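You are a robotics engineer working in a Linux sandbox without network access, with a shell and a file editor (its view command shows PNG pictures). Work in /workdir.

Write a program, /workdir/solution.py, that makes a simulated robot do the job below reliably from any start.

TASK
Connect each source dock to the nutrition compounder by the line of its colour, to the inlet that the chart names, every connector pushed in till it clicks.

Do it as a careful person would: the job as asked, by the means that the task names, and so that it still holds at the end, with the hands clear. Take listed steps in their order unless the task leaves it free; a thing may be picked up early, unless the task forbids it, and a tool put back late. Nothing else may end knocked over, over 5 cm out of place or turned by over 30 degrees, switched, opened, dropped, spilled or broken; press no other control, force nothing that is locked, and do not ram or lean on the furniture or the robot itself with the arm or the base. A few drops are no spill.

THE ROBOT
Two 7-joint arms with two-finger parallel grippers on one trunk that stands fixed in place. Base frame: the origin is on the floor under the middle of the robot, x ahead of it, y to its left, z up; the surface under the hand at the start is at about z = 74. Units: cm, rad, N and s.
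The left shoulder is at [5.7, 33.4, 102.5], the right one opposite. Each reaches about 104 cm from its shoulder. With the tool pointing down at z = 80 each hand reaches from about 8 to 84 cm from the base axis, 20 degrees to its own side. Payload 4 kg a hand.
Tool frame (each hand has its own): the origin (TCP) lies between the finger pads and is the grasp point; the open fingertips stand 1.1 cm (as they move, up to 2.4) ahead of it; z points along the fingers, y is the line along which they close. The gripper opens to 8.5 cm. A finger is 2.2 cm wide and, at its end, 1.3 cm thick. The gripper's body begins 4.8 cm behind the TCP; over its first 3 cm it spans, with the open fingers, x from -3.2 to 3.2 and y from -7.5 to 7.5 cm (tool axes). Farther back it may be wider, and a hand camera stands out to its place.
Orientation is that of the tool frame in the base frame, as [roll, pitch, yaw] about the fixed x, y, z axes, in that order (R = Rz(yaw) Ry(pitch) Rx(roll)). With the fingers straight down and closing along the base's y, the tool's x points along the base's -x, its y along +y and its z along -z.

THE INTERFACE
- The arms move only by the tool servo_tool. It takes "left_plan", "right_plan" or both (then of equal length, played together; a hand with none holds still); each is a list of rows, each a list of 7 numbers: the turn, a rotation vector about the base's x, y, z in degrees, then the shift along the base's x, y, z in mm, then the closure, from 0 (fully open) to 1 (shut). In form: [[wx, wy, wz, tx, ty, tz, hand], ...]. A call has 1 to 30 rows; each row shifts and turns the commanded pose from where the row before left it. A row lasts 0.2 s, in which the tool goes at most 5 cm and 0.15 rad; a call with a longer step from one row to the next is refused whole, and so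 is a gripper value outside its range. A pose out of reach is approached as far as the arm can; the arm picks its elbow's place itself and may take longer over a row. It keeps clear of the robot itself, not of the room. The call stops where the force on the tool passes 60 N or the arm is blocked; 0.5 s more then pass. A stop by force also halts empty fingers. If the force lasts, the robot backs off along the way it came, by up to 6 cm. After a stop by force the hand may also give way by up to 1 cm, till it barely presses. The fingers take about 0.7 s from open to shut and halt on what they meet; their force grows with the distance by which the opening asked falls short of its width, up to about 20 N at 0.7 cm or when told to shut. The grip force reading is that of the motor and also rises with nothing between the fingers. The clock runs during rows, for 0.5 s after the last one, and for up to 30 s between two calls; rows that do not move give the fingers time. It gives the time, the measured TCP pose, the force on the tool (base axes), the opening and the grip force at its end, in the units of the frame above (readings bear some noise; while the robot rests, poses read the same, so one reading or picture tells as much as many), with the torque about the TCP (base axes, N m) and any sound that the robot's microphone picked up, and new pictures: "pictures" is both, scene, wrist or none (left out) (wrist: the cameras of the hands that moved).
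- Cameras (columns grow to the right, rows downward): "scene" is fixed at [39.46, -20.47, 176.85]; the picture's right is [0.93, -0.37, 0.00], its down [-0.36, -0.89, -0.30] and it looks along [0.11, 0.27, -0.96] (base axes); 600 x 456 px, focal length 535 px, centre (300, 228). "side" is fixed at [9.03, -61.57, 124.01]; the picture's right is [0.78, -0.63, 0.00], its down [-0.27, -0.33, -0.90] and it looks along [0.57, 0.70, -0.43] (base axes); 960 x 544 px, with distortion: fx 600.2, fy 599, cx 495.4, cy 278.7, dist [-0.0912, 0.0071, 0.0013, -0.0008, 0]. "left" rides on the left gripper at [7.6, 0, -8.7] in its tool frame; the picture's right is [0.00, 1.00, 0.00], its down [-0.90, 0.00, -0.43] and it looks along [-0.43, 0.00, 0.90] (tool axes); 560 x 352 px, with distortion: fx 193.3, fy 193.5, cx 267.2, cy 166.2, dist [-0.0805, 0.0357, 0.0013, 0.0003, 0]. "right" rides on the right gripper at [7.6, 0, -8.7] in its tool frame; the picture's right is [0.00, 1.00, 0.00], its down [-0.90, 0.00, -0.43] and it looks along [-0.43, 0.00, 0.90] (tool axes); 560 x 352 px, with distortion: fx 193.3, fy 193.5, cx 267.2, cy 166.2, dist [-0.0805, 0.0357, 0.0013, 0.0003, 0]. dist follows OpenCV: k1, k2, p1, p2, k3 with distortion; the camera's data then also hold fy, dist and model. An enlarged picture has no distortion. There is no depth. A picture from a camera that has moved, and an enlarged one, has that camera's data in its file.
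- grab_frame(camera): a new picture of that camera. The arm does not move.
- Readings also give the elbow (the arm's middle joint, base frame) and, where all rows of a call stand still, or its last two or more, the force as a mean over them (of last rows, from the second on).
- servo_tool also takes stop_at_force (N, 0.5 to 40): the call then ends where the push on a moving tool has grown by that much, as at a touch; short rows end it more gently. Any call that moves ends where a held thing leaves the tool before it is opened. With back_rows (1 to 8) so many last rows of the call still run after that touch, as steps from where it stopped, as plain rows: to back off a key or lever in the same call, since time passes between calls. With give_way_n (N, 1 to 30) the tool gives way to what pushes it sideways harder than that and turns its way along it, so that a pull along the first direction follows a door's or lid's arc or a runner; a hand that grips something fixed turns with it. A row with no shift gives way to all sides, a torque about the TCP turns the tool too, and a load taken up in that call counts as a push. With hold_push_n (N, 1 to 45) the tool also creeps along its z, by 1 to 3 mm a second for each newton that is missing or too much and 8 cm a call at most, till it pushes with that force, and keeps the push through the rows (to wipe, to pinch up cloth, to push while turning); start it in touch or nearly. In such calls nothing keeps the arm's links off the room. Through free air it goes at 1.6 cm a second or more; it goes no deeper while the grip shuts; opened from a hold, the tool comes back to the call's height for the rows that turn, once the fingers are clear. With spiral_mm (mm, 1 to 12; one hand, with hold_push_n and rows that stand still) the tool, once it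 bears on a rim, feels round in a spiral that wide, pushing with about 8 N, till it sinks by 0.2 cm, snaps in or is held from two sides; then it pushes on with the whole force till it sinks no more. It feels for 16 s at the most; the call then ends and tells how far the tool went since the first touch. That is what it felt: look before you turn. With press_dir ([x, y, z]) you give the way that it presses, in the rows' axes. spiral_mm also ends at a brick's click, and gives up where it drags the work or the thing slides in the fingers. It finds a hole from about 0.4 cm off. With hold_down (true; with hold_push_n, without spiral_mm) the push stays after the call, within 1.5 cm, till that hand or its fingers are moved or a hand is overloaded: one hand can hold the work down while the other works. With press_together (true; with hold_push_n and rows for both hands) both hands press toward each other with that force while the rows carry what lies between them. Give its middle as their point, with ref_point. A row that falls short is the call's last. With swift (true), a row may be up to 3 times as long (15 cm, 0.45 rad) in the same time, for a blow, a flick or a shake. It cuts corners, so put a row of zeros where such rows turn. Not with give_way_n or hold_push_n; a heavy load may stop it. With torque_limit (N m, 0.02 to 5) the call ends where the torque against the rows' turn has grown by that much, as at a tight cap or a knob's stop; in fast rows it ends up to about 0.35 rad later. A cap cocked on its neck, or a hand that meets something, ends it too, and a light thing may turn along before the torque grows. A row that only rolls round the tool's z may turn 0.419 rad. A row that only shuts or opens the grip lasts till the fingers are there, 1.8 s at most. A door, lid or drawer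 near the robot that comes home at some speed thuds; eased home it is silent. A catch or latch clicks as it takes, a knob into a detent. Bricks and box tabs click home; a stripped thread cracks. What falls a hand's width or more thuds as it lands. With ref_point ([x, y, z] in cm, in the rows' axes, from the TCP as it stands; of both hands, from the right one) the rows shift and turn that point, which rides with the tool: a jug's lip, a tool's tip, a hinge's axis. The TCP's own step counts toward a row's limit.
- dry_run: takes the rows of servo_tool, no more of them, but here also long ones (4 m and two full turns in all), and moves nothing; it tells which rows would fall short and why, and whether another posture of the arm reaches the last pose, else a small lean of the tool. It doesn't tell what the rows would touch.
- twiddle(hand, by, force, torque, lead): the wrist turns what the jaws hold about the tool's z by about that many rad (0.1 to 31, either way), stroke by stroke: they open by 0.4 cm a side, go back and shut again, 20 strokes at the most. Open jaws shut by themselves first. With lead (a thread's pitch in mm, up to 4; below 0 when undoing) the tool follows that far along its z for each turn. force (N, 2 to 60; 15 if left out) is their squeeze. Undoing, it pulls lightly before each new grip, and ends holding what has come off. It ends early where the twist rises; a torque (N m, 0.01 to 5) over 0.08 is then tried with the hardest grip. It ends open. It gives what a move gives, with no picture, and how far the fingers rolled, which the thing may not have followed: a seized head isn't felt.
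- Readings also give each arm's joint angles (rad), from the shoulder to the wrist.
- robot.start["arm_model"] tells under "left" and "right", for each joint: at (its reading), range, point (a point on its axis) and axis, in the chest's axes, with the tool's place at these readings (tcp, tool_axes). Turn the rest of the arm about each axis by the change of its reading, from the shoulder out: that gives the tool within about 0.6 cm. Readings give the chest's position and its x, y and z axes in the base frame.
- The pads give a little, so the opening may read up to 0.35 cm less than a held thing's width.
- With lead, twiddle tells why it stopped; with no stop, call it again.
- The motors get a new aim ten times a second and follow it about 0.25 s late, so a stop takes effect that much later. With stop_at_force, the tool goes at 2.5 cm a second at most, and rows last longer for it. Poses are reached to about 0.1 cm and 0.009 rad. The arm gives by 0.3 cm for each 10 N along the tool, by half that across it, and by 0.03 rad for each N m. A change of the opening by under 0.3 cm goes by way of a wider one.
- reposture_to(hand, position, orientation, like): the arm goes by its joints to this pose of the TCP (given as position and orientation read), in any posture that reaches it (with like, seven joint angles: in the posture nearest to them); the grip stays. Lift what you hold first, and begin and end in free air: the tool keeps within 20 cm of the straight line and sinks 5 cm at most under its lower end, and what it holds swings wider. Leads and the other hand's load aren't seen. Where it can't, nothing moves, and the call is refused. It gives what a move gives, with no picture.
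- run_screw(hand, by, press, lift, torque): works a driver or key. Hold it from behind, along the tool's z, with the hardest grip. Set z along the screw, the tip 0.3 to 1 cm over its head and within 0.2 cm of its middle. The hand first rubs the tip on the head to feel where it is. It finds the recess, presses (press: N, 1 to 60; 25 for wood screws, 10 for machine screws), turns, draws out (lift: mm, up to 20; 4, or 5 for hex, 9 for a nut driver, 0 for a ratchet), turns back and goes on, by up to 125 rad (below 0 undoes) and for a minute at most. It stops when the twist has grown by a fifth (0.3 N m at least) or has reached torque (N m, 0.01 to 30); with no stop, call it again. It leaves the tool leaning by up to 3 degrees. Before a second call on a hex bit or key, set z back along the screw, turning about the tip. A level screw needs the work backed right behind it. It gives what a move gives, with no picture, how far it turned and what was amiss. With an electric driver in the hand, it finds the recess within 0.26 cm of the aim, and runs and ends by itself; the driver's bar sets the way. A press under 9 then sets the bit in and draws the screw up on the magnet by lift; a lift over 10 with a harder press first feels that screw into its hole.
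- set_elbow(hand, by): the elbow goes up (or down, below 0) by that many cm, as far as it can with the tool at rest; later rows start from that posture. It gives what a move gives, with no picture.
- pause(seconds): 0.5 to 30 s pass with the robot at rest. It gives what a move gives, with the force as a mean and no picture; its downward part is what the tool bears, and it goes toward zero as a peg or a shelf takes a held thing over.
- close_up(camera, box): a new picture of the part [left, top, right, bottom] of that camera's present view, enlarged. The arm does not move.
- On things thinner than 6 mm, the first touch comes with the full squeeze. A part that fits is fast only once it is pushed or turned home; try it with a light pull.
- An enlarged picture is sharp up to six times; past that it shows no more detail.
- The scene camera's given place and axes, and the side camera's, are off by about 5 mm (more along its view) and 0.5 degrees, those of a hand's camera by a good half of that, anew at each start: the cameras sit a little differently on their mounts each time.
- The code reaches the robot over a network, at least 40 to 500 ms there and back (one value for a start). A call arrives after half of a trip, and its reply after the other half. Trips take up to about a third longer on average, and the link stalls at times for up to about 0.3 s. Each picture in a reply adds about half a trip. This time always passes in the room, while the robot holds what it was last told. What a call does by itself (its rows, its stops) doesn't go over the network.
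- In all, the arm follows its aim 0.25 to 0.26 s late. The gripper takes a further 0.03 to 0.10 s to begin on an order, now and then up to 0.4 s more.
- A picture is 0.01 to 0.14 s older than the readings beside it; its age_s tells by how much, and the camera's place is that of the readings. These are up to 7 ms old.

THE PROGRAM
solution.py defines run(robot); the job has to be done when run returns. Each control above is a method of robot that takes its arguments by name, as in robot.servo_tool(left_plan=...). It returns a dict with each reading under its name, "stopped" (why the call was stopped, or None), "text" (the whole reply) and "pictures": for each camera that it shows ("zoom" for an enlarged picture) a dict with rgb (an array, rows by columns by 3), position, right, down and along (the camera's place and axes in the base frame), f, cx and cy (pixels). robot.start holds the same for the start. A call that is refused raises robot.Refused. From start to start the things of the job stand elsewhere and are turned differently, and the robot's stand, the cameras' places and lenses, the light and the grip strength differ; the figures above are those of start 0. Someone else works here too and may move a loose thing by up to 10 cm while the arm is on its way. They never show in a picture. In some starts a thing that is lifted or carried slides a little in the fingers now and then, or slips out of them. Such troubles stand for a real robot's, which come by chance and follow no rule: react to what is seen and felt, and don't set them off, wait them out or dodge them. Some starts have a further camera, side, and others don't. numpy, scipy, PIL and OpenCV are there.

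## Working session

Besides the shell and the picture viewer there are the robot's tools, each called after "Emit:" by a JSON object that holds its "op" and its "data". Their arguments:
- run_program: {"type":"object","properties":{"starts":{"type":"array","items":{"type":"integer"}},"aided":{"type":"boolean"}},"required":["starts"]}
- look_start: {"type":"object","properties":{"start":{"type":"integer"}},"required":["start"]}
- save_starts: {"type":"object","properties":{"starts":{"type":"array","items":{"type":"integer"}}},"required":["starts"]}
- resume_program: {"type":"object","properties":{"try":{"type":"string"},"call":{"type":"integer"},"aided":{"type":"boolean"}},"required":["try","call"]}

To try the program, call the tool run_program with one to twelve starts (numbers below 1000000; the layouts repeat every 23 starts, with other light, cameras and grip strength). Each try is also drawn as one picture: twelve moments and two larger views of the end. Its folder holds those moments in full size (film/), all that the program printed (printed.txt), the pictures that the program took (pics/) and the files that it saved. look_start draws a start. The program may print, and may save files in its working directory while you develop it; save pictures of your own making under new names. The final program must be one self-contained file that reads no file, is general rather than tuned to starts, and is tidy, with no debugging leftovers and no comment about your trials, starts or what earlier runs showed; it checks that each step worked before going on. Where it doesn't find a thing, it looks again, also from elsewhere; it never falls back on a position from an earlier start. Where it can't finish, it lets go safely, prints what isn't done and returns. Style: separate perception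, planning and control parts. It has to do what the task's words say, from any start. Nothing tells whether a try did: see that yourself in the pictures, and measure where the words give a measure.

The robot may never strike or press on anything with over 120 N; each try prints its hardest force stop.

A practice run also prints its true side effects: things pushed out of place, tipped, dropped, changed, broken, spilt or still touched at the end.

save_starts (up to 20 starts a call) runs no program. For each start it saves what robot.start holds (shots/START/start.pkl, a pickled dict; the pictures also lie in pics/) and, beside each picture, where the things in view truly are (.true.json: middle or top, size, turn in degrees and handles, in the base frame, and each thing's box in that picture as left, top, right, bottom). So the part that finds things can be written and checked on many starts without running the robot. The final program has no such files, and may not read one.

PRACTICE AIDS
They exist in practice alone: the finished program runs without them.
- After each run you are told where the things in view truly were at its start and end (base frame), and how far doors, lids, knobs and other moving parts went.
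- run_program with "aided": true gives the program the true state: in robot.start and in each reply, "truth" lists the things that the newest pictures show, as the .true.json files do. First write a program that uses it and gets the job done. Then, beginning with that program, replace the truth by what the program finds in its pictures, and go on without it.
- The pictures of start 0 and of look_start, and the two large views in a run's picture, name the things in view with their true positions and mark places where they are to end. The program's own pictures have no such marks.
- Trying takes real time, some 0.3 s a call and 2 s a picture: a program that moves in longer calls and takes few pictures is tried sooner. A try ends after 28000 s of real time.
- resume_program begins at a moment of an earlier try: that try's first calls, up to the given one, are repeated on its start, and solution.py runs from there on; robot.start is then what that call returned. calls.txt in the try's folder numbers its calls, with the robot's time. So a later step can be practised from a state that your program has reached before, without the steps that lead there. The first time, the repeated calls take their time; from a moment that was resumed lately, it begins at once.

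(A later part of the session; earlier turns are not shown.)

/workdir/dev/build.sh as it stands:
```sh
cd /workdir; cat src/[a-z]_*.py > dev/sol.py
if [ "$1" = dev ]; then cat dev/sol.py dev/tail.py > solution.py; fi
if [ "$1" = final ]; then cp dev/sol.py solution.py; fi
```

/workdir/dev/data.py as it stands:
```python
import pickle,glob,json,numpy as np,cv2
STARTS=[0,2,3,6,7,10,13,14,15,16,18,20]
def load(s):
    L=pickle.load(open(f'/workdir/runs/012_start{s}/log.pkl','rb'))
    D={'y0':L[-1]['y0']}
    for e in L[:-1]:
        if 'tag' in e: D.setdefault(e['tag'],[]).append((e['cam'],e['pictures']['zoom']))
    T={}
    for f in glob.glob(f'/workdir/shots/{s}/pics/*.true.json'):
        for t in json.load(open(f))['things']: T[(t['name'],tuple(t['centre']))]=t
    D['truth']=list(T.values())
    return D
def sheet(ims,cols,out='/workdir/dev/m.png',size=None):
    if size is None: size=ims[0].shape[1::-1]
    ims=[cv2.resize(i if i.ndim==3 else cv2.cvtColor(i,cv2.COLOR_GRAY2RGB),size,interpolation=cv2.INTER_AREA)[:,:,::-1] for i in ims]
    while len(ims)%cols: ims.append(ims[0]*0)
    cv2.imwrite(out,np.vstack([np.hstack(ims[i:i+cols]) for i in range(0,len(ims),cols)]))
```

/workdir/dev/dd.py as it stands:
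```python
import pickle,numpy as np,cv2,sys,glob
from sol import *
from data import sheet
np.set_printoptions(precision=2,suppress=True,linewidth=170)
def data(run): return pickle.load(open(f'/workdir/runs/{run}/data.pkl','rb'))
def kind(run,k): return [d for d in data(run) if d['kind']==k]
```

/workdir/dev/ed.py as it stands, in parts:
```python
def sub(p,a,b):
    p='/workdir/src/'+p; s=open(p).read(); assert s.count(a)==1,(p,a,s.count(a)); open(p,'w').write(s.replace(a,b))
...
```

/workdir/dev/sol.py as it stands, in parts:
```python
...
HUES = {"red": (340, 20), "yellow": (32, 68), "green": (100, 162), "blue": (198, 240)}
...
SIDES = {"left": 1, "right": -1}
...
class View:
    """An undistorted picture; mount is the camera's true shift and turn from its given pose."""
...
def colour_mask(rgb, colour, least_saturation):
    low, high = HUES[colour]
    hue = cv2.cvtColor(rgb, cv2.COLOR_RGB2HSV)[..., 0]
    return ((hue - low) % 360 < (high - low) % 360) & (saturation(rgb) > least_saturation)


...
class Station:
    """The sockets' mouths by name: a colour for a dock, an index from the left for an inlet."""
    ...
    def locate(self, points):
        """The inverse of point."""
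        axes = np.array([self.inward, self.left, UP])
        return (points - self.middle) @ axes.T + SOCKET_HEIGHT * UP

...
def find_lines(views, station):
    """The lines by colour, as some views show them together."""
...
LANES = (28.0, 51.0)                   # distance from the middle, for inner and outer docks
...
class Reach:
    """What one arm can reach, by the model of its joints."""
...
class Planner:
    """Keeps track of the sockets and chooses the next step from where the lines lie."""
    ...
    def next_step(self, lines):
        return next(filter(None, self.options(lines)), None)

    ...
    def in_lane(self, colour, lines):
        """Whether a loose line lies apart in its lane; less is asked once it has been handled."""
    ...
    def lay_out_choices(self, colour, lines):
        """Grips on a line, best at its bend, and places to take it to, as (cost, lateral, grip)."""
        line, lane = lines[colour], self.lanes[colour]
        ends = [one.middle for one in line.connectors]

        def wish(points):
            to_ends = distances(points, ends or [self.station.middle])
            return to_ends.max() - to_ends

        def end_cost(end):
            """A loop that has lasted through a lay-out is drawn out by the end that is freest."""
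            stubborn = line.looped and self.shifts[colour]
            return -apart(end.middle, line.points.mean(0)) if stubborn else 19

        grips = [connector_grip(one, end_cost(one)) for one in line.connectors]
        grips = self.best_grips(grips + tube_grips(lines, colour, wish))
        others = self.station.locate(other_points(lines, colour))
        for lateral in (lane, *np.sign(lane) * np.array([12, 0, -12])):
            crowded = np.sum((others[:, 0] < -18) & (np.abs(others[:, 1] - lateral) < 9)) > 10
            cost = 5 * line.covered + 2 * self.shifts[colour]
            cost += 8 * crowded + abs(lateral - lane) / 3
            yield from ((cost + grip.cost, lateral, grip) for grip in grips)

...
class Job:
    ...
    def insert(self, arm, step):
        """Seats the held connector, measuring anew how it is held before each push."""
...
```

```bash
cd /workdir && cat dev/t34.py; ls runs/031_start473009/pics | head -50 | tr '\n' ' '; cat src/d_lines.py
```

```text
from dd import *
r=sys.argv[1]; ims=[]
for n in sys.argv[2:]:
    im=cv2.imread(f'/workdir/runs/{r}/pics/{int(n):03d}_zoom.png')[:,:,::-1].copy()
    cv2.putText(im,n,(5,25),0,.8,(255,255,255),2); ims.append(im)
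sheet(ims,2,size=(640,402))
000_left.json 000_left.png 000_right.json 000_right.png 000_scene.json 000_scene.png 000_side.json 000_side.png 004_zoom.json 004_zoom.png 005_zoom.json 005_zoom.png 012_zoom.json 012_zoom.png 013_zoom.json 013_zoom.png 015_zoom.json 015_zoom.png 017_zoom.json 017_zoom.png 020_zoom.json 020_zoom.png 022_zoom.json 022_zoom.png 024_zoom.json 024_zoom.png 030_zoom.json 030_zoom.png 031_zoom.json 031_zoom.png 033_zoom.json 033_zoom.png 035_zoom.json 035_zoom.png 038_zoom.json 038_zoom.png 040_zoom.json 040_zoom.png 042_zoom.json 042_zoom.png 046_zoom.json 046_zoom.png 048_zoom.json 048_zoom.png 049_zoom.json 049_zoom.png 050_zoom.json 050_zoom.png 055_zoom.json 055_zoom.png @dataclass
class Connector:
    shoulder: np.ndarray
    axis: np.ndarray
    score: float = 0.0

    @property
    def middle(self):
        return self.shoulder - BODY_LENGTH / 2 * self.axis


@dataclass
class Line:
    """What is seen of a line: its points, taken to lie on the table, and its loose connectors."""
    points: np.ndarray
    connectors: list
    covered: bool
    looped: bool


def on_open_table(view, station, points):
    """Which points lie on the work surface and are not behind the station in this view."""
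    where, eye = station.locate(points), station.locate(view.origin)
    share = (SOCKET_LENGTH - eye[0]) / np.maximum(where[..., 0] - eye[0], 1e-3)
    passing = (eye[1] + share * (where[..., 1] - eye[1])) * np.sign(where[..., 1])
    beside = np.minimum(passing, np.abs(where[..., 1])) > station.half_width + 1.2
    within = (np.abs(where[..., 1]) < 70) & (where[..., 0] > -50) & (where[..., 0] < 20)
    return within & ((where[..., 0] < SOCKET_LENGTH - 1.0) | beside)


def guess_connector(view, vivid, tinted, middle):
    """The lying connector near a point that best explains a vivid body and a tinted tube."""
    axes = CIRCLE @ np.eye(3)[:2]
    across = unit(np.cross(axes, middle - view.origin))
    shifts = np.linspace(-0.9, 0.9, 7)

    def share(mask, places, offsets):
        s, t = np.array(list(product(places, offsets))).T
        along = (shifts[:, None] + s)[:, None, :, None] * axes[:, None]
        pixels = view.project(middle + along + t[:, None] * across[:, None])
        return pick(mask, pixels).mean(-1)

    body = (-1.0, -0.3, 0.4, 1.1)
    scores = (share(vivid, body, (-0.5, 0.5)) - 0.6 * share(vivid, body, (-1.15, 1.15))
              + 0.5 * share(tinted, (-2.0, -2.6, -3.2, -3.8), (0.0,))
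              - 0.5 * share(vivid, (2.1, 2.7), (-0.3, 0.3))
              - 0.3 * share(vivid, (-2.3, -2.9), (-0.8, 0.8)))
    scores = ndimage.gaussian_filter(scores, 0.5, mode=("nearest", "wrap"))
    shift, turn = np.unravel_index(scores.argmax(), scores.shape)
    shoulder = middle + (shifts[shift] + BODY_LENGTH / 2) * axes[turn]
    return Connector(shoulder, axes[turn], scores.max())


def find_connectors(view, station, colour, tinted):
    """The connectors that lie on the table, as the thick and vivid places in a line's mask."""
    vivid = tinted & (view.saturation > 0.25)
    thickness = ndimage.gaussian_filter(ndimage.distance_transform_edt(vivid), 1.0)
    pixels = np.argwhere(vivid & (thickness == ndimage.maximum_filter(thickness, 5)))[:, ::-1]
    middles = view.at_height(pixels, station.table + BODY_RADIUS)
    radii = thickness[pixels[:, 1], pixels[:, 0]] / view.pixels_per_cm(middles)
    plugs = np.array([[mouth - back * station.inward for back in range(1, 8)]
                      for mouth in station.sockets.values()])
    plugs = plugs[colour_mask(view.sample(plugs), colour, 0.25)[:, 1]].reshape(-1, 3)
    free = distances(pixels, view.project(plugs)) > 1.3 * view.pixels_per_cm(middles)
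    middles = middles[free & (radii > 0.5) & (radii < 1.6) & on_open_table(view, station, middles)]
    guesses = [guess_connector(view, vivid, tinted, middle) for middle in middles]
    return [guess for guess in guesses if guess.score > 0.9]


def distinct(connectors_by_view):
    """The best sighting of each connector, best first; views may differ a little on its place."""
    sightings = [(view, one) for view, seen in enumerate(connectors_by_view) for one in seen]
    kept = []
    for view, one in sorted(sightings, key=lambda sighting: -sighting[1].score):
        if all(apart(one.middle, other.middle) > (1.8 if view == at else 4) for at, other in kept):
            kept.append((view, one))
    return [one for _, one in kept]


def count_cuts(mask, others):
    """How often a line is cut in two by other lines lying across it."""
    joined, _ = ndimage.label(ndimage.binary_dilation(mask | others, iterations=2))
    homes = [joined[piece[0, 1], piece[0, 0]] for piece in blobs(ndimage.binary_dilation(mask), 30)]
    return len(homes) - len(set(homes))


def has_loop(mask):
    return np.sum(ndimage.binary_fill_holes(mask) & ~mask) > 150


def lines_in_view(view, station):
    masks, points = {}, {}
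    for colour in HUES:
        mask = colour_mask(view.rgb, colour, 0.11) & (view.rgb.max(2) > 30)
        pieces = [piece for piece in blobs(mask, 12)
                  if np.percentile(pick(view.saturation, piece), 95) > TUBE_SATURATION[colour]]
        pixels = np.vstack([np.empty((0, 2), int), *pieces])
        seen = view.at_height(pixels, station.table + TUBE_RADIUS)
        keep = on_open_table(view, station, seen)
        masks[colour] = np.zeros_like(mask)
        masks[colour][pixels[keep, 1], pixels[keep, 0]] = True
        points[colour] = seen[keep]
    everything = np.any(list(masks.values()), axis=0)
    return {colour: Line(points[colour], find_connectors(view, station, colour, mask),
                         count_cuts(mask, everything) > 0, has_loop(mask))
            for colour, mask in masks.items()}


def without_specks(points):
    company = cKDTree(thinned(points, 1.0)).query_ball_point(points, 6.0, return_length=True)
    return points[company > 8]


def find_lines(views, station):
    """The lines by colour, as some views show them together."""
    sightings = [lines_in_view(view, station) for view in views]
    lines = {}
    for colour in HUES:
        parts = [sighting[colour] for sighting in sightings]
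        fullest = max(parts, key=lambda part: len(thinned(part.points, 2.0)))
        connectors = distinct([part.connectors for part in parts])
        points = without_specks(thinned(np.vstack([part.points for part in parts]), 0.2))
        lines[colour] = replace(fullest, points=points, connectors=connectors[:2])
    return lines


def fit_lying(view, colour, guess):
    """The exact place of a connector on the table, where its tube may tip it onto its nose."""
    image = colourfulness(view.rgb, colour)
    along, radius = RESTING_RIMS.T

    def fit_from(yaw, pitch, pitch_spread):
        def place(x):
            axis = heading_vector(yaw + x[2], pitch + x[3])
            height = max(radius * np.hypot(*axis[:2]) - (along + BODY_LENGTH / 2) * axis[2])
            pixel = view.project(guess.middle + [x[0], x[1], 0])
            middle = view.at_height(pixel, guess.middle[2] - BODY_RADIUS + height)
            return middle + BODY_LENGTH / 2 * axis, axis

        spread = [0.4, 0.4, 15, pitch_spread]
        x, met = fit_solid(view, image, CONNECTOR, place, spread, (0.5, 0.25, 0.12))
        return Connector(*place(x), met)

    yaw = heading_of(guess.axis)
    level = fit_from(yaw, 0, 0.1)
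    if level.score > 0.93:
        return level
    tipped = [fit_from(yaw + turn, pitch, 8) for turn in range(-50, 51, 25) for pitch in (-15, -35)]
    return max(level, *tipped, key=lambda connector: connector.score)


def fit_held(view, colour, expected):
    """The exact place of a connector between the fingers, where it may have slid and tipped.
    It is found by those of its rims that the fingers leave in view."""
    chroma = np.ptp(view.rgb, axis=2) * colour_mask(view.rgb, colour, 0.0)
    chroma = ndimage.gaussian_filter(chroma, 1.2) / (np.percentile(chroma, 97) + 1e-6)
    left = np.cross(UP, expected.axis)
    moves = np.array([expected.axis, UP, left])
    along, radius, angle = np.array([(s, r, np.radians(side * a)) for s, r, angles in HELD_RIMS
                                     for a in angles for side in (-1, 1)]).T[..., None]

    def rate(middle, reach, steps):
        """A grid of changes (slide, rise, shift, pitch), their likelihood and the best contrast."""
        changes = middle + np.array(list(product(*map(np.linspace, -reach, reach, steps))))
        pitch = np.radians(changes[:, None, 3:])
        axes = np.cos(pitch) * expected.axis + np.sin(pitch) * UP
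        centres = expected.middle + changes[:, None, :3] @ moves + (along + BODY_LENGTH / 2) * axes
        outward = np.cos(angle) * np.cross(axes, left) + np.sin(angle) * left
        pixels = view.project(np.array([centres + (radius + e) * outward for e in (-0.06, 0.06)]))
        inside, outside = pick(chroma, pixels).mean(-1)
        best = max((inside - outside).max(), 1e-6)
        unusual = np.log1p((changes / [0.4, 0.25, 0.1, 8]) ** 2).sum(1)
        return changes, 64 * (inside - outside) / best - 4 * unusual, best

    changes, likelihood, _ = rate([-0.3, 0, 0, 0], np.array([1.3, 0.7, 0.08, 24]), (27, 15, 3, 17))
    changes, likelihood, contrast = rate(changes[likelihood.argmax()],
                                         np.array([0.4, 0.25, 0.08, 4]), (17, 21, 5, 9))
    slide, rise, _, pitch = np.average(changes, 0, np.exp(likelihood - likelihood.max()))
    axis = heading_vector(heading_of(expected.axis), pitch)
    middle = expected.middle + slide * expected.axis + rise * UP
    return Connector(middle + BODY_LENGTH / 2 * axis, axis, contrast)


def seat_gap(view, station, socket, colour):
    """How far the connector in a socket stands off from its seat; None if there is none."""
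    mouth = station.sockets[socket]
    to_camera = view.origin - mouth
    top = mouth + BODY_RADIUS * unit(to_camera - to_camera @ station.inward * station.inward)
    gaps = np.arange(-0.8, 4.5, 0.02)
    coloured = colour_mask(view.sample(top - gaps[None, :, None] * station.inward), colour, 0.25)[0]
    ahead = np.lib.stride_tricks.sliding_window_view(coloured, round(BODY_LENGTH / 0.02))
    starts = np.flatnonzero(ahead[:, :12].all(1) & (ahead.mean(1) > 0.7))
    bare = np.flatnonzero(~coloured[:60])
    starts = starts[starts > bare[0]] if len(bare) else starts
    return gaps[starts[0]] if len(starts) else None
```

```bash
cd /workdir/dev && ls ../runs/031_start473009/pics | grep png | tr '\n' ' ' | cut -c300-900; grep -n zoom ../runs/031_start473009/dbg.txt | sed -n 14,34p | cut -c1-100
```

```text
g 050_zoom.png 055_zoom.png 070_zoom.png 071_zoom.png 072_zoom.png 073_zoom.png 077_zoom.png 091_zoom.png 092_zoom.png 093_zoom.png 094_zoom.png 099_zoom.png 114_zoom.png 115_zoom.png 116_zoom.png 117_zoom.png 122_zoom.png 137_zoom.png 138_zoom.png 139_zoom.png 140_zoom.png 145_zoom.png 155_zoom.png 177_zoom.png 178_zoom.png 179_zoom.png 180_zoom.png 183_zoom.png 192_zoom.png 214_zoom.png 215_zoom.png 216_zoom.png 217_zoom.png 221_zoom.png 229_zoom.png 252_zoom.png 253_zoom.png 254_zoom.png 255_zoom.png 259_zoom.png 267_zoom.png 287_zoom.png 288_zoom.png 289_zoom.png 290_zoom.png 295_zoom.png 3
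31:  58.8   #30 zoom {'camera': 'right', 'box': [103, 9, 423, 210]}
33:  60.9   #32 zoom {'camera': 'right', 'box': [143, 29, 463, 230]}
35:  63.4   #34 zoom {'camera': 'right', 'box': [82, 29, 402, 230]}
41:  68.8   #37 zoom {'camera': 'left', 'box': [0, 0, 358, 225]}
42:  68.8   #38 zoom {'camera': 'left', 'box': [201, 0, 560, 225]}
43:  68.8   #39 zoom {'camera': 'right', 'box': [0, 0, 358, 225]}
44:  68.8   #40 zoom {'camera': 'right', 'box': [201, 0, 560, 225]}
50:  91.4   #44 zoom {'camera': 'left', 'box': [119, 47, 399, 223]}
62: 118.8   #55 zoom {'camera': 'left', 'box': [0, 0, 358, 225]}
63: 118.8   #56 zoom {'camera': 'left', 'box': [201, 0, 560, 225]}
64: 118.8   #57 zoom {'camera': 'right', 'box': [0, 0, 358, 225]}
65: 118.8   #58 zoom {'camera': 'right', 'box': [201, 0, 560, 225]}
70: 128.9   #61 zoom {'camera': 'right', 'box': [126, 58, 406, 234]}
82: 151.4   #72 zoom {'camera': 'left', 'box': [0, 0, 358, 225]}
83: 151.4   #73 zoom {'camera': 'left', 'box': [201, 0, 560, 225]}
84: 151.4   #74 zoom {'camera': 'right', 'box': [0, 0, 358, 225]}
85: 151.4   #75 zoom {'camera': 'right', 'box': [201, 0, 560, 225]}
91: 165.0   #79 zoom {'camera': 'right', 'box': [128, 55, 408, 231]}
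105: 196.8   #92 zoom {'camera': 'left', 'box': [0, 0, 358, 225]}
106: 196.8   #93 zoom {'camera': 'left', 'box': [201, 0, 560, 225]}
107: 196.8   #94 zoom {'camera': 'right', 'box': [0, 0, 358, 225]}
```

```bash
cd /workdir/dev && python3 t34.py 031_start473009 91 99 114 115
```

```text
(no output)
```

View /workdir/dev/m.png

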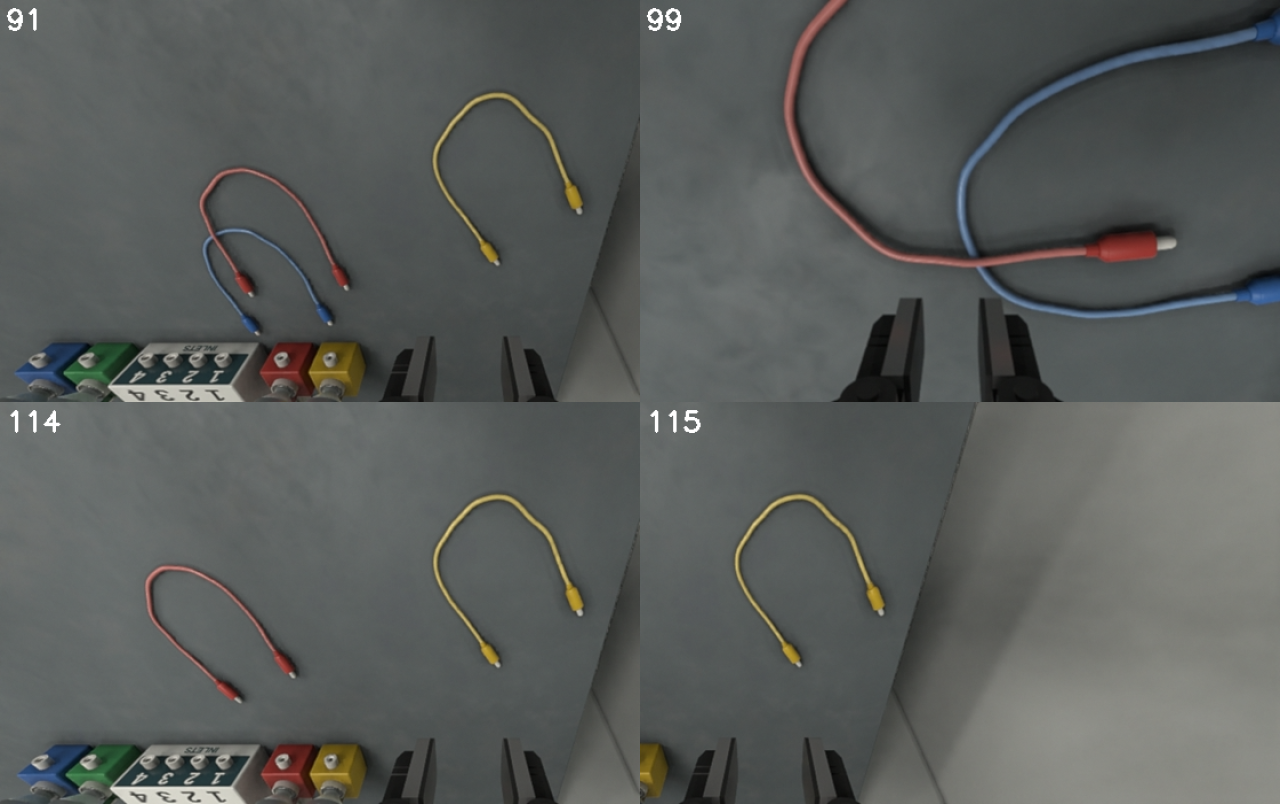

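```bash
cd /workdir && cat dev/dd.py | head -40; python3 - <<'E'
import glob,pickle,sys
sys.path.insert(0,'dev')
for f in sorted(glob.glob('runs/022*/data.pkl')+glob.glob('runs/031*/data.pkl')+glob.glob('runs/025*/data.pkl')):
    D=pickle.load(open(f,'rb')); out=[]
    for d in D:
        if d['kind']=='lines' and d.get('step') and d['step'][0]=='Shift' and not d['step'][3][2]:
            c=d['step'][1]; out.append(c[0]+('*' if d['lines'][c][2] else '')+'('+''.join(k[0] for k,v in d['lines'].items() if v[2])+')')
    print(f.split('/')[1],*out)
E
```

```text
import pickle,numpy as np,cv2,sys,glob
from sol import *
from data import sheet
np.set_printoptions(precision=2,suppress=True,linewidth=170)
def data(run): return pickle.load(open(f'/workdir/runs/{run}/data.pkl','rb'))
def kind(run,k): return [d for d in data(run) if d['kind']==k]
022_start100 y(r) g(rb) b(r) r()
022_start101 g(yb) r(yb) b*(yb) y()
022_start102 r(y) g(y) y() b()
022_start103 g(yb) y*(yb) b*(b) b() r()
022_start104 g(rb) y(rb) b(r) r()
022_start105 g(b) r(b) y(b) b()
031_start250234 g(b) r(b) y(b) b()
031_start251161 b(y) r(y) y*(y) g()
031_start274064 r() b() y() g()
031_start300012 r(y) b(y) y()
031_start308898 b(r) r() y() g()
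031_start315943 g(y) r(y) y*(y) b()
031_start325015 r(b) g() y() b()
031_start436294 g(yb) r(yb) y(b) b()
031_start460003 r(y) b(y) g(y) g(y) y()
031_start473009 y(b) g(b) b*(b) r()
031_start813020 g(r) y(r) b(r) r()
031_start943402 g(yb) b*(yb) r() y()
```

```bash
cd /workdir/dev && sed -n 1,75p ../src/c_station.py; cat > t41.py <<'E'
from dd import *
import sol
for run in sys.argv[1:]:
    D=data(run); sockets=[d for d in D if d['kind']=='cal'][-1]['sockets']; chart=[d for d in D if d['kind']=='chart'][-1]['result']
    st=Station(sockets); pl=Planner(st,chart,None); ims=[]
    for d in D:
        if d['kind']=='lines' and d.get('step') and d['step'][0]=='Shift' and not d['step'][3][2]:
            c=d['step'][1]
            if d['lines'][c][2]:
                views=[View(*v) for v in d['views']]; lines=find_lines(views,st)
                print(run,'t',d['t'],'chosen',c)
                for k in HUES:
                    if not pl.in_lane(k,lines):
                        best={}
                        for cost,lat,g in pl.lay_out_choices(k,lines):
                            if lat not in best or cost<best[lat][0]: best[lat]=(round(cost,1),round(g.cost,1))
                        print('   ',k,lines[k].covered,{float(a):(float(b[0]),float(b[1])) for a,b in best.items()})
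                v=max(views,key=lambda v:colour_mask(v.rgb,c,0.2).sum()); im=v.picture['rgb'].copy(); cv2.putText(im,run+' '+c,(5,25),0,.7,(255,255,255),2); IM.append(im) if 'IM' in globals() else globals().update(IM=[im])
            pl.shifts[c]+=1
sheet(IM,3,size=(520,327))
E
python3 t41.py 022_start101 022_start103 031_start251161 031_start315943 031_start473009 031_start943402
```

```text
class Station:
    """The sockets' mouths by name: a colour for a dock, an index from the left for an inlet."""

    def __init__(self, sockets):
        self.sockets = sockets
        mouths = np.array(list(sockets.values()))
        self.middle = mouths.mean(0)
        row = np.append(long_axis(mouths[:, :2]), 0.0)
        self.left = row * np.sign(row[1])
        self.inward = np.cross(self.left, UP)
        self.yaw = heading_of(self.inward)
        self.table = self.middle[2] - SOCKET_HEIGHT
        places = self.locate(mouths)
        self.half_width = np.abs(places[:, 1]).max() + DOCK_SIZE / 2
        self.off_the_row = places[:, ::2] - [0, SOCKET_HEIGHT]

    def point(self, inward, left, height):
        """The point that lies so far from the middle of the row of sockets, and over the table."""
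        return self.middle + inward * self.inward + left * self.left + (height - SOCKET_HEIGHT) * UP

    def locate(self, points):
        """The inverse of point."""
        axes = np.array([self.inward, self.left, UP])
        return (points - self.middle) @ axes.T + SOCKET_HEIGHT * UP

    def lateral(self, name):
        return self.locate(self.sockets[name])[1]

    def set_back(self, point, inward):
        """The point, moved away from the station if it is nearer to it than inward."""
        return point + min(0, inward - self.locate(point)[0]) * self.inward

    def front(self, cells_per_cm):
        """An upright raster through the mouths of the sockets."""
        return Plane(self.middle, -self.left, -UP, (36.0, 7.0), cells_per_cm)


def find_docks(views):
    """A rough station from the four coloured docks, or None."""
    middles = {}
    for colour in HUES:
        sights = []
        for view in views:
            found = blobs(thick_parts(colour_mask(view.rgb, colour, 0.4), view.focal / 55))
            if found:
                sights.append((view.origin, view.ray(found[0].mean(0))))
        if len(sights) < 2:
            return None
        middles[colour], miss = triangulate(*zip(*sights))
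        if miss > 2.5:
            return None
    docks = Station(middles)
    if np.abs(docks.off_the_row).max() > 3:
        return None
    shift = -docks.inward * (DOCK_SIZE / 2 + SOCKET_LENGTH) + UP * (SOCKET_HEIGHT - DOCK_SEEN_AT)
    return Station({colour: middle + shift for colour, middle in middles.items()})


def find_sockets(view, station):
    """Pixels of the sockets' mouths by name; inlets only if the view shows them all."""
    front = station.front(8)
    white = view.rgb.min(2)
    flat = view.sample(front.points).min(2)
    response = (ndimage.gaussian_filter(flat, 0.7 * front.scale)
                - ndimage.gaussian_filter(flat, 1.3 * front.scale))
    peaks = (response == ndimage.maximum_filter(response, 2 * front.scale)) & (response > 3)
    peaks &= np.abs(front.points[..., 2] - station.middle[2]) < 4.5
    circle = CIRCLE @ np.array([station.left, UP])
    found, inlets = {}, []
    for peak in front.points[peaks]:
        inside, outside = view.sample(peak + circle * [[[0.7]], [[1.7]]]).min(2)
        if np.percentile(outside, 60) > 0.75 * np.median(inside):
            continue

        def place(x):
022_start101 t 155.5 chosen blue
    yellow True {51.0: (5.0, 0.0), 12.0: (26.0, 0.0), 0.0: (30.0, 0.0), -12.0: (34.0, 0.0)}
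    blue True {-51.0: (5.0, 0.0), -12.0: (26.0, 0.0), -0.0: (30.0, 0.0), 12.0: (34.0, 0.0)}
022_start103 t 121.1 chosen yellow
    red False {28.0: (8.0, 0.0), 12.0: (13.3, 0.0), 0.0: (17.3, 0.0), -12.0: (21.3, 0.0)}
    yellow True {51.0: (5.0, 0.0), 12.0: (26.0, 0.0), 0.0: (22.0, 0.0), -12.0: (34.0, 0.0)}
    blue True {-51.0: (5.0, 0.0), -12.0: (26.0, 0.0), -0.0: (30.0, 0.0), 12.0: (34.0, 0.0)}
022_start103 t 163.7 chosen blue
    red False {28.0: (8.0, 0.0), 12.0: (13.3, 0.0), 0.0: (9.3, 0.0), -12.0: (21.3, 0.0)}
    blue True {-51.0: (5.0, 0.0), -12.0: (26.0, 0.0), -0.0: (22.0, 0.0), 12.0: (34.0, 0.0)}
031_start251161 t 163.3 chosen yellow
    yellow True {51.0: (13.9, 8.9), 12.0: (34.9, 8.9), 0.0: (38.9, 8.9), -12.0: (42.9, 8.9)}
    green False {-28.0: (17.3, 9.3), -12.0: (22.7, 9.3), -0.0: (26.7, 9.3), 12.0: (30.7, 9.3)}
031_start315943 t 145.1 chosen yellow
    yellow True {51.0: (11.8, 6.8), 12.0: (32.8, 6.8), 0.0: (36.8, 6.8), -12.0: (40.8, 6.8)}
    blue False {-51.0: (14.2, 14.2), -12.0: (35.2, 14.2), -0.0: (39.2, 14.2), 12.0: (35.2, 14.2)}
031_start473009 t 151.4 chosen blue
    red False {28.0: (8.0, 0.0), 12.0: (13.3, 0.0), 0.0: (9.3, 0.0), -12.0: (13.3, 0.0)}
    blue True {-51.0: (5.5, 0.5), -12.0: (18.5, 0.5), -0.0: (22.5, 0.5), 12.0: (34.5, 0.5)}
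031_start943402 t 127.6 chosen blue
    red False {28.0: (8.0, 0.0), 12.0: (13.3, 0.0), 0.0: (17.3, 0.0), -12.0: (21.3, 0.0)}
    yellow True {51.0: (5.0, 0.0), 12.0: (26.0, 0.0), 0.0: (22.0, 0.0), -12.0: (34.0, 0.0)}
    blue True {-51.0: (5.0, 0.0), -12.0: (26.0, 0.0), -0.0: (30.0, 0.0), 12.0: (34.0, 0.0)}
```

View /workdir/dev/m.png

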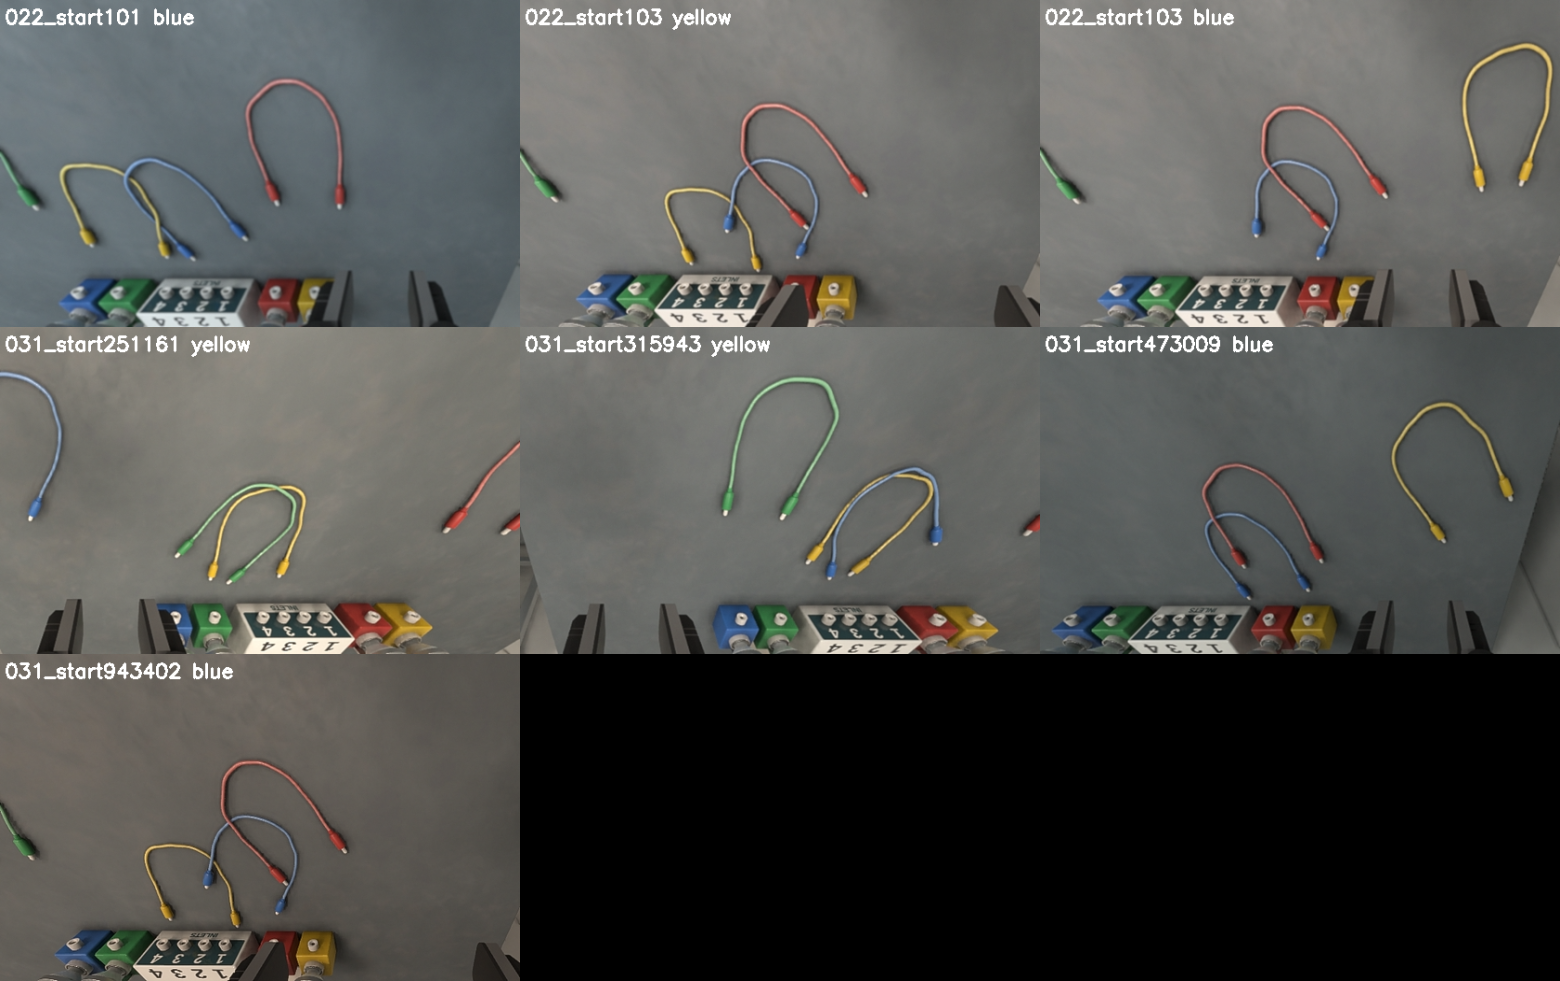

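```bash
cd /workdir/dev && cp sol.py final_031.py && python3 - <<'E'
from ed import *
sub('../src/e_planning.py' if False else 'e_planning.py','''        for lateral in (lane, *np.sign(lane) * np.array([12, 0, -12])):
''','''        for lateral in np.sign(lane) * np.array([*LANES, 12, 0, -12]):
''')
sub('e_planning.py','''            cost = 5 * line.covered + 2 * self.shifts[colour]
            cost += 8 * crowded + abs(lateral - lane) / 3
''','''            cost = 13 * line.covered + 2 * self.shifts[colour]
            cost += 10 * crowded + abs(lateral - lane) / 3
''')
E
cat ed.py; sh build.sh; diff sol.py final_031.py; ls ../shots | head -30 | tr '\n' ' '
cat > t42.py <<'E'
from dd import *
import sol
start=pickle.load(open(sorted(glob.glob('/workdir/shots/*/start.pkl'))[0],'rb'))
reaches={h:Reach(start,h) for h in SIDES}
for f in sorted(sum([glob.glob(f'/workdir/runs/{p}*/data.pkl') for p in sys.argv[1:]],[])):
    run=f.split('/')[3]
    D=data(run); sockets=[d for d in D if d['kind']=='cal'][-1]['sockets']; chart=[d for d in D if d['kind']=='chart'][-1]['result']
    st=Station(sockets); pl=Planner(st,chart,reaches); out=[]
    for d in D:
        if d['kind']=='lines' and d.get('step') and d['step'][0]=='Shift' and not d['step'][3][2]:
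            c=d['step'][1]; lines=find_lines([View(*v) for v in d['views']],st)
            s=pl.next_step(lines); lat=st.locate(s.path[-1].position)[1]
            old='%s%s%d'%(c[0],'*'*int(lines[c].covered),d['step'][3][1][1]); new='%s%s%d'%(s.colour[0],'*'*int(lines[s.colour].covered),lat)
            out.append(old if s.colour==c and abs(lat-d['step'][3][1][1])<4 else '[%s -> %s g%.0f]'%(old,new,s.grip.cost))
            pl.shifts[c]+=1
    print(run,*out,flush=True)
E
python3 t42.py 022 031
```

```text
def sub(p,a,b):
    p='/workdir/src/'+p; s=open(p).read(); assert s.count(a)==1,(p,a,s.count(a)); open(p,'w').write(s.replace(a,b))
def between(p,a,b,new):
    p='/workdir/src/'+p; s=open(p).read(); i=s.index(a); j=s.index(b,i) if b else len(s); open(p,'w').write(s[:i]+new+s[j:])
1023c1023
<         for lateral in np.sign(lane) * np.array([*LANES, 12, 0, -12]):
---
>         for lateral in (lane, *np.sign(lane) * np.array([12, 0, -12])):
1025,1026c1025,1026
<             cost = 13 * line.covered + 2 * self.shifts[colour]
<             cost += 10 * crowded + abs(lateral - lane) / 3
---
>             cost = 5 * line.covered + 2 * self.shifts[colour]
>             cost += 8 * crowded + abs(lateral - lane) / 3
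0 1 10 11 12 13 14 15 16 17 18 19 199551 2 20 21 22 3 4 5 6 7 8 9 022_start100 y51 g-27 b-51 r27
022_start101 g-27 r27 b*-51 y51
022_start102 r27 g-28 y51 b-50
022_start103 g-27 [y*51 -> r51 g0] [b*-51 -> r0 g0] b-51 r27
022_start104 g-27 y50 b-50 r27
022_start105 g-27 r27 y51 b-51
031_start250234 g-27 r27 y51 b-51
031_start251161 b-50 r27 [y*51 -> g-27 g9] g-27
031_start274064 r28 b-51 y50 g-27
031_start300012 r27 b-51 y51
031_start308898 b-51 r27 y51 g-27
031_start315943 g-28 r28 [y*51 -> b-51 g14] b-51
031_start325015 r27 g-27 y51 b-51
031_start436294 g-27 r27 y51 b-50
031_start460003 r27 b-50 g-28 g-28 y51
031_start473009 y51 g-28 [b*-51 -> r0 g0] r27
031_start813020 g-27 y51 b-51 r27
031_start943402 g-27 [b*-50 -> r51 g0] r27 y51
```

```bash
cd /workdir && sh dev/build.sh dev && python3 - <<'E'
import random
print([s%23 for s in (274687, 587249, 240796, 108672, 209410, 931648, 930929, 670738, 191205, 199551, 2920, 8239)])
print([s%23 for s in (315943, 325015, 250234, 251161, 436294, 473009, 300012, 813020, 943402, 308898, 274064, 460003)])
random.seed(77)
for k in range(4):
    print({r: 23*random.randrange(100,43000)+r for r in range(23)})
E
```

```text
[21, 13, 9, 20, 18, 10, 4, 12, 6, 3, 22, 5]
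[15, 2, 17, 1, 7, 14, 0, 16, 11, 8, 19, 3]
{0: 383226, 1: 493535, 2: 299715, 3: 364783, 4: 293392, 5: 175725, 6: 442917, 7: 720137, 8: 843234, 9: 923781, 10: 360765, 11: 221570, 12: 840202, 13: 952903, 14: 756898, 15: 5972, 16: 424274, 17: 45051, 18: 751681, 19: 262587, 20: 290556, 21: 767002, 22: 587994}
{0: 277932, 1: 501953, 2: 486866, 3: 179104, 4: 133703, 5: 832812, 6: 394732, 7: 807169, 8: 710225, 9: 311268, 10: 342342, 11: 291237, 12: 110642, 13: 124328, 14: 303959, 15: 846553, 16: 661979, 17: 899639, 18: 814379, 19: 117319, 20: 152809, 21: 321929, 22: 498041}
{0: 134573, 1: 145361, 2: 871863, 3: 697524, 4: 121881, 5: 813193, 6: 162800, 7: 412167, 8: 672689, 9: 947494, 10: 834427, 11: 185414, 12: 532002, 13: 800758, 14: 87299, 15: 611378, 16: 880341, 17: 915141, 18: 802649, 19: 375839, 20: 332646, 21: 865511, 22: 714195}
{0: 609201, 1: 210819, 2: 581603, 3: 21577, 4: 55204, 5: 81034, 6: 749645, 7: 955634, 8: 61763, 9: 542004, 10: 654682, 11: 180009, 12: 388229, 13: 762026, 14: 850646, 15: 739189, 16: 86657, 17: 983060, 18: 713041, 19: 988881, 20: 145794, 21: 224501, 22: 451857}
```

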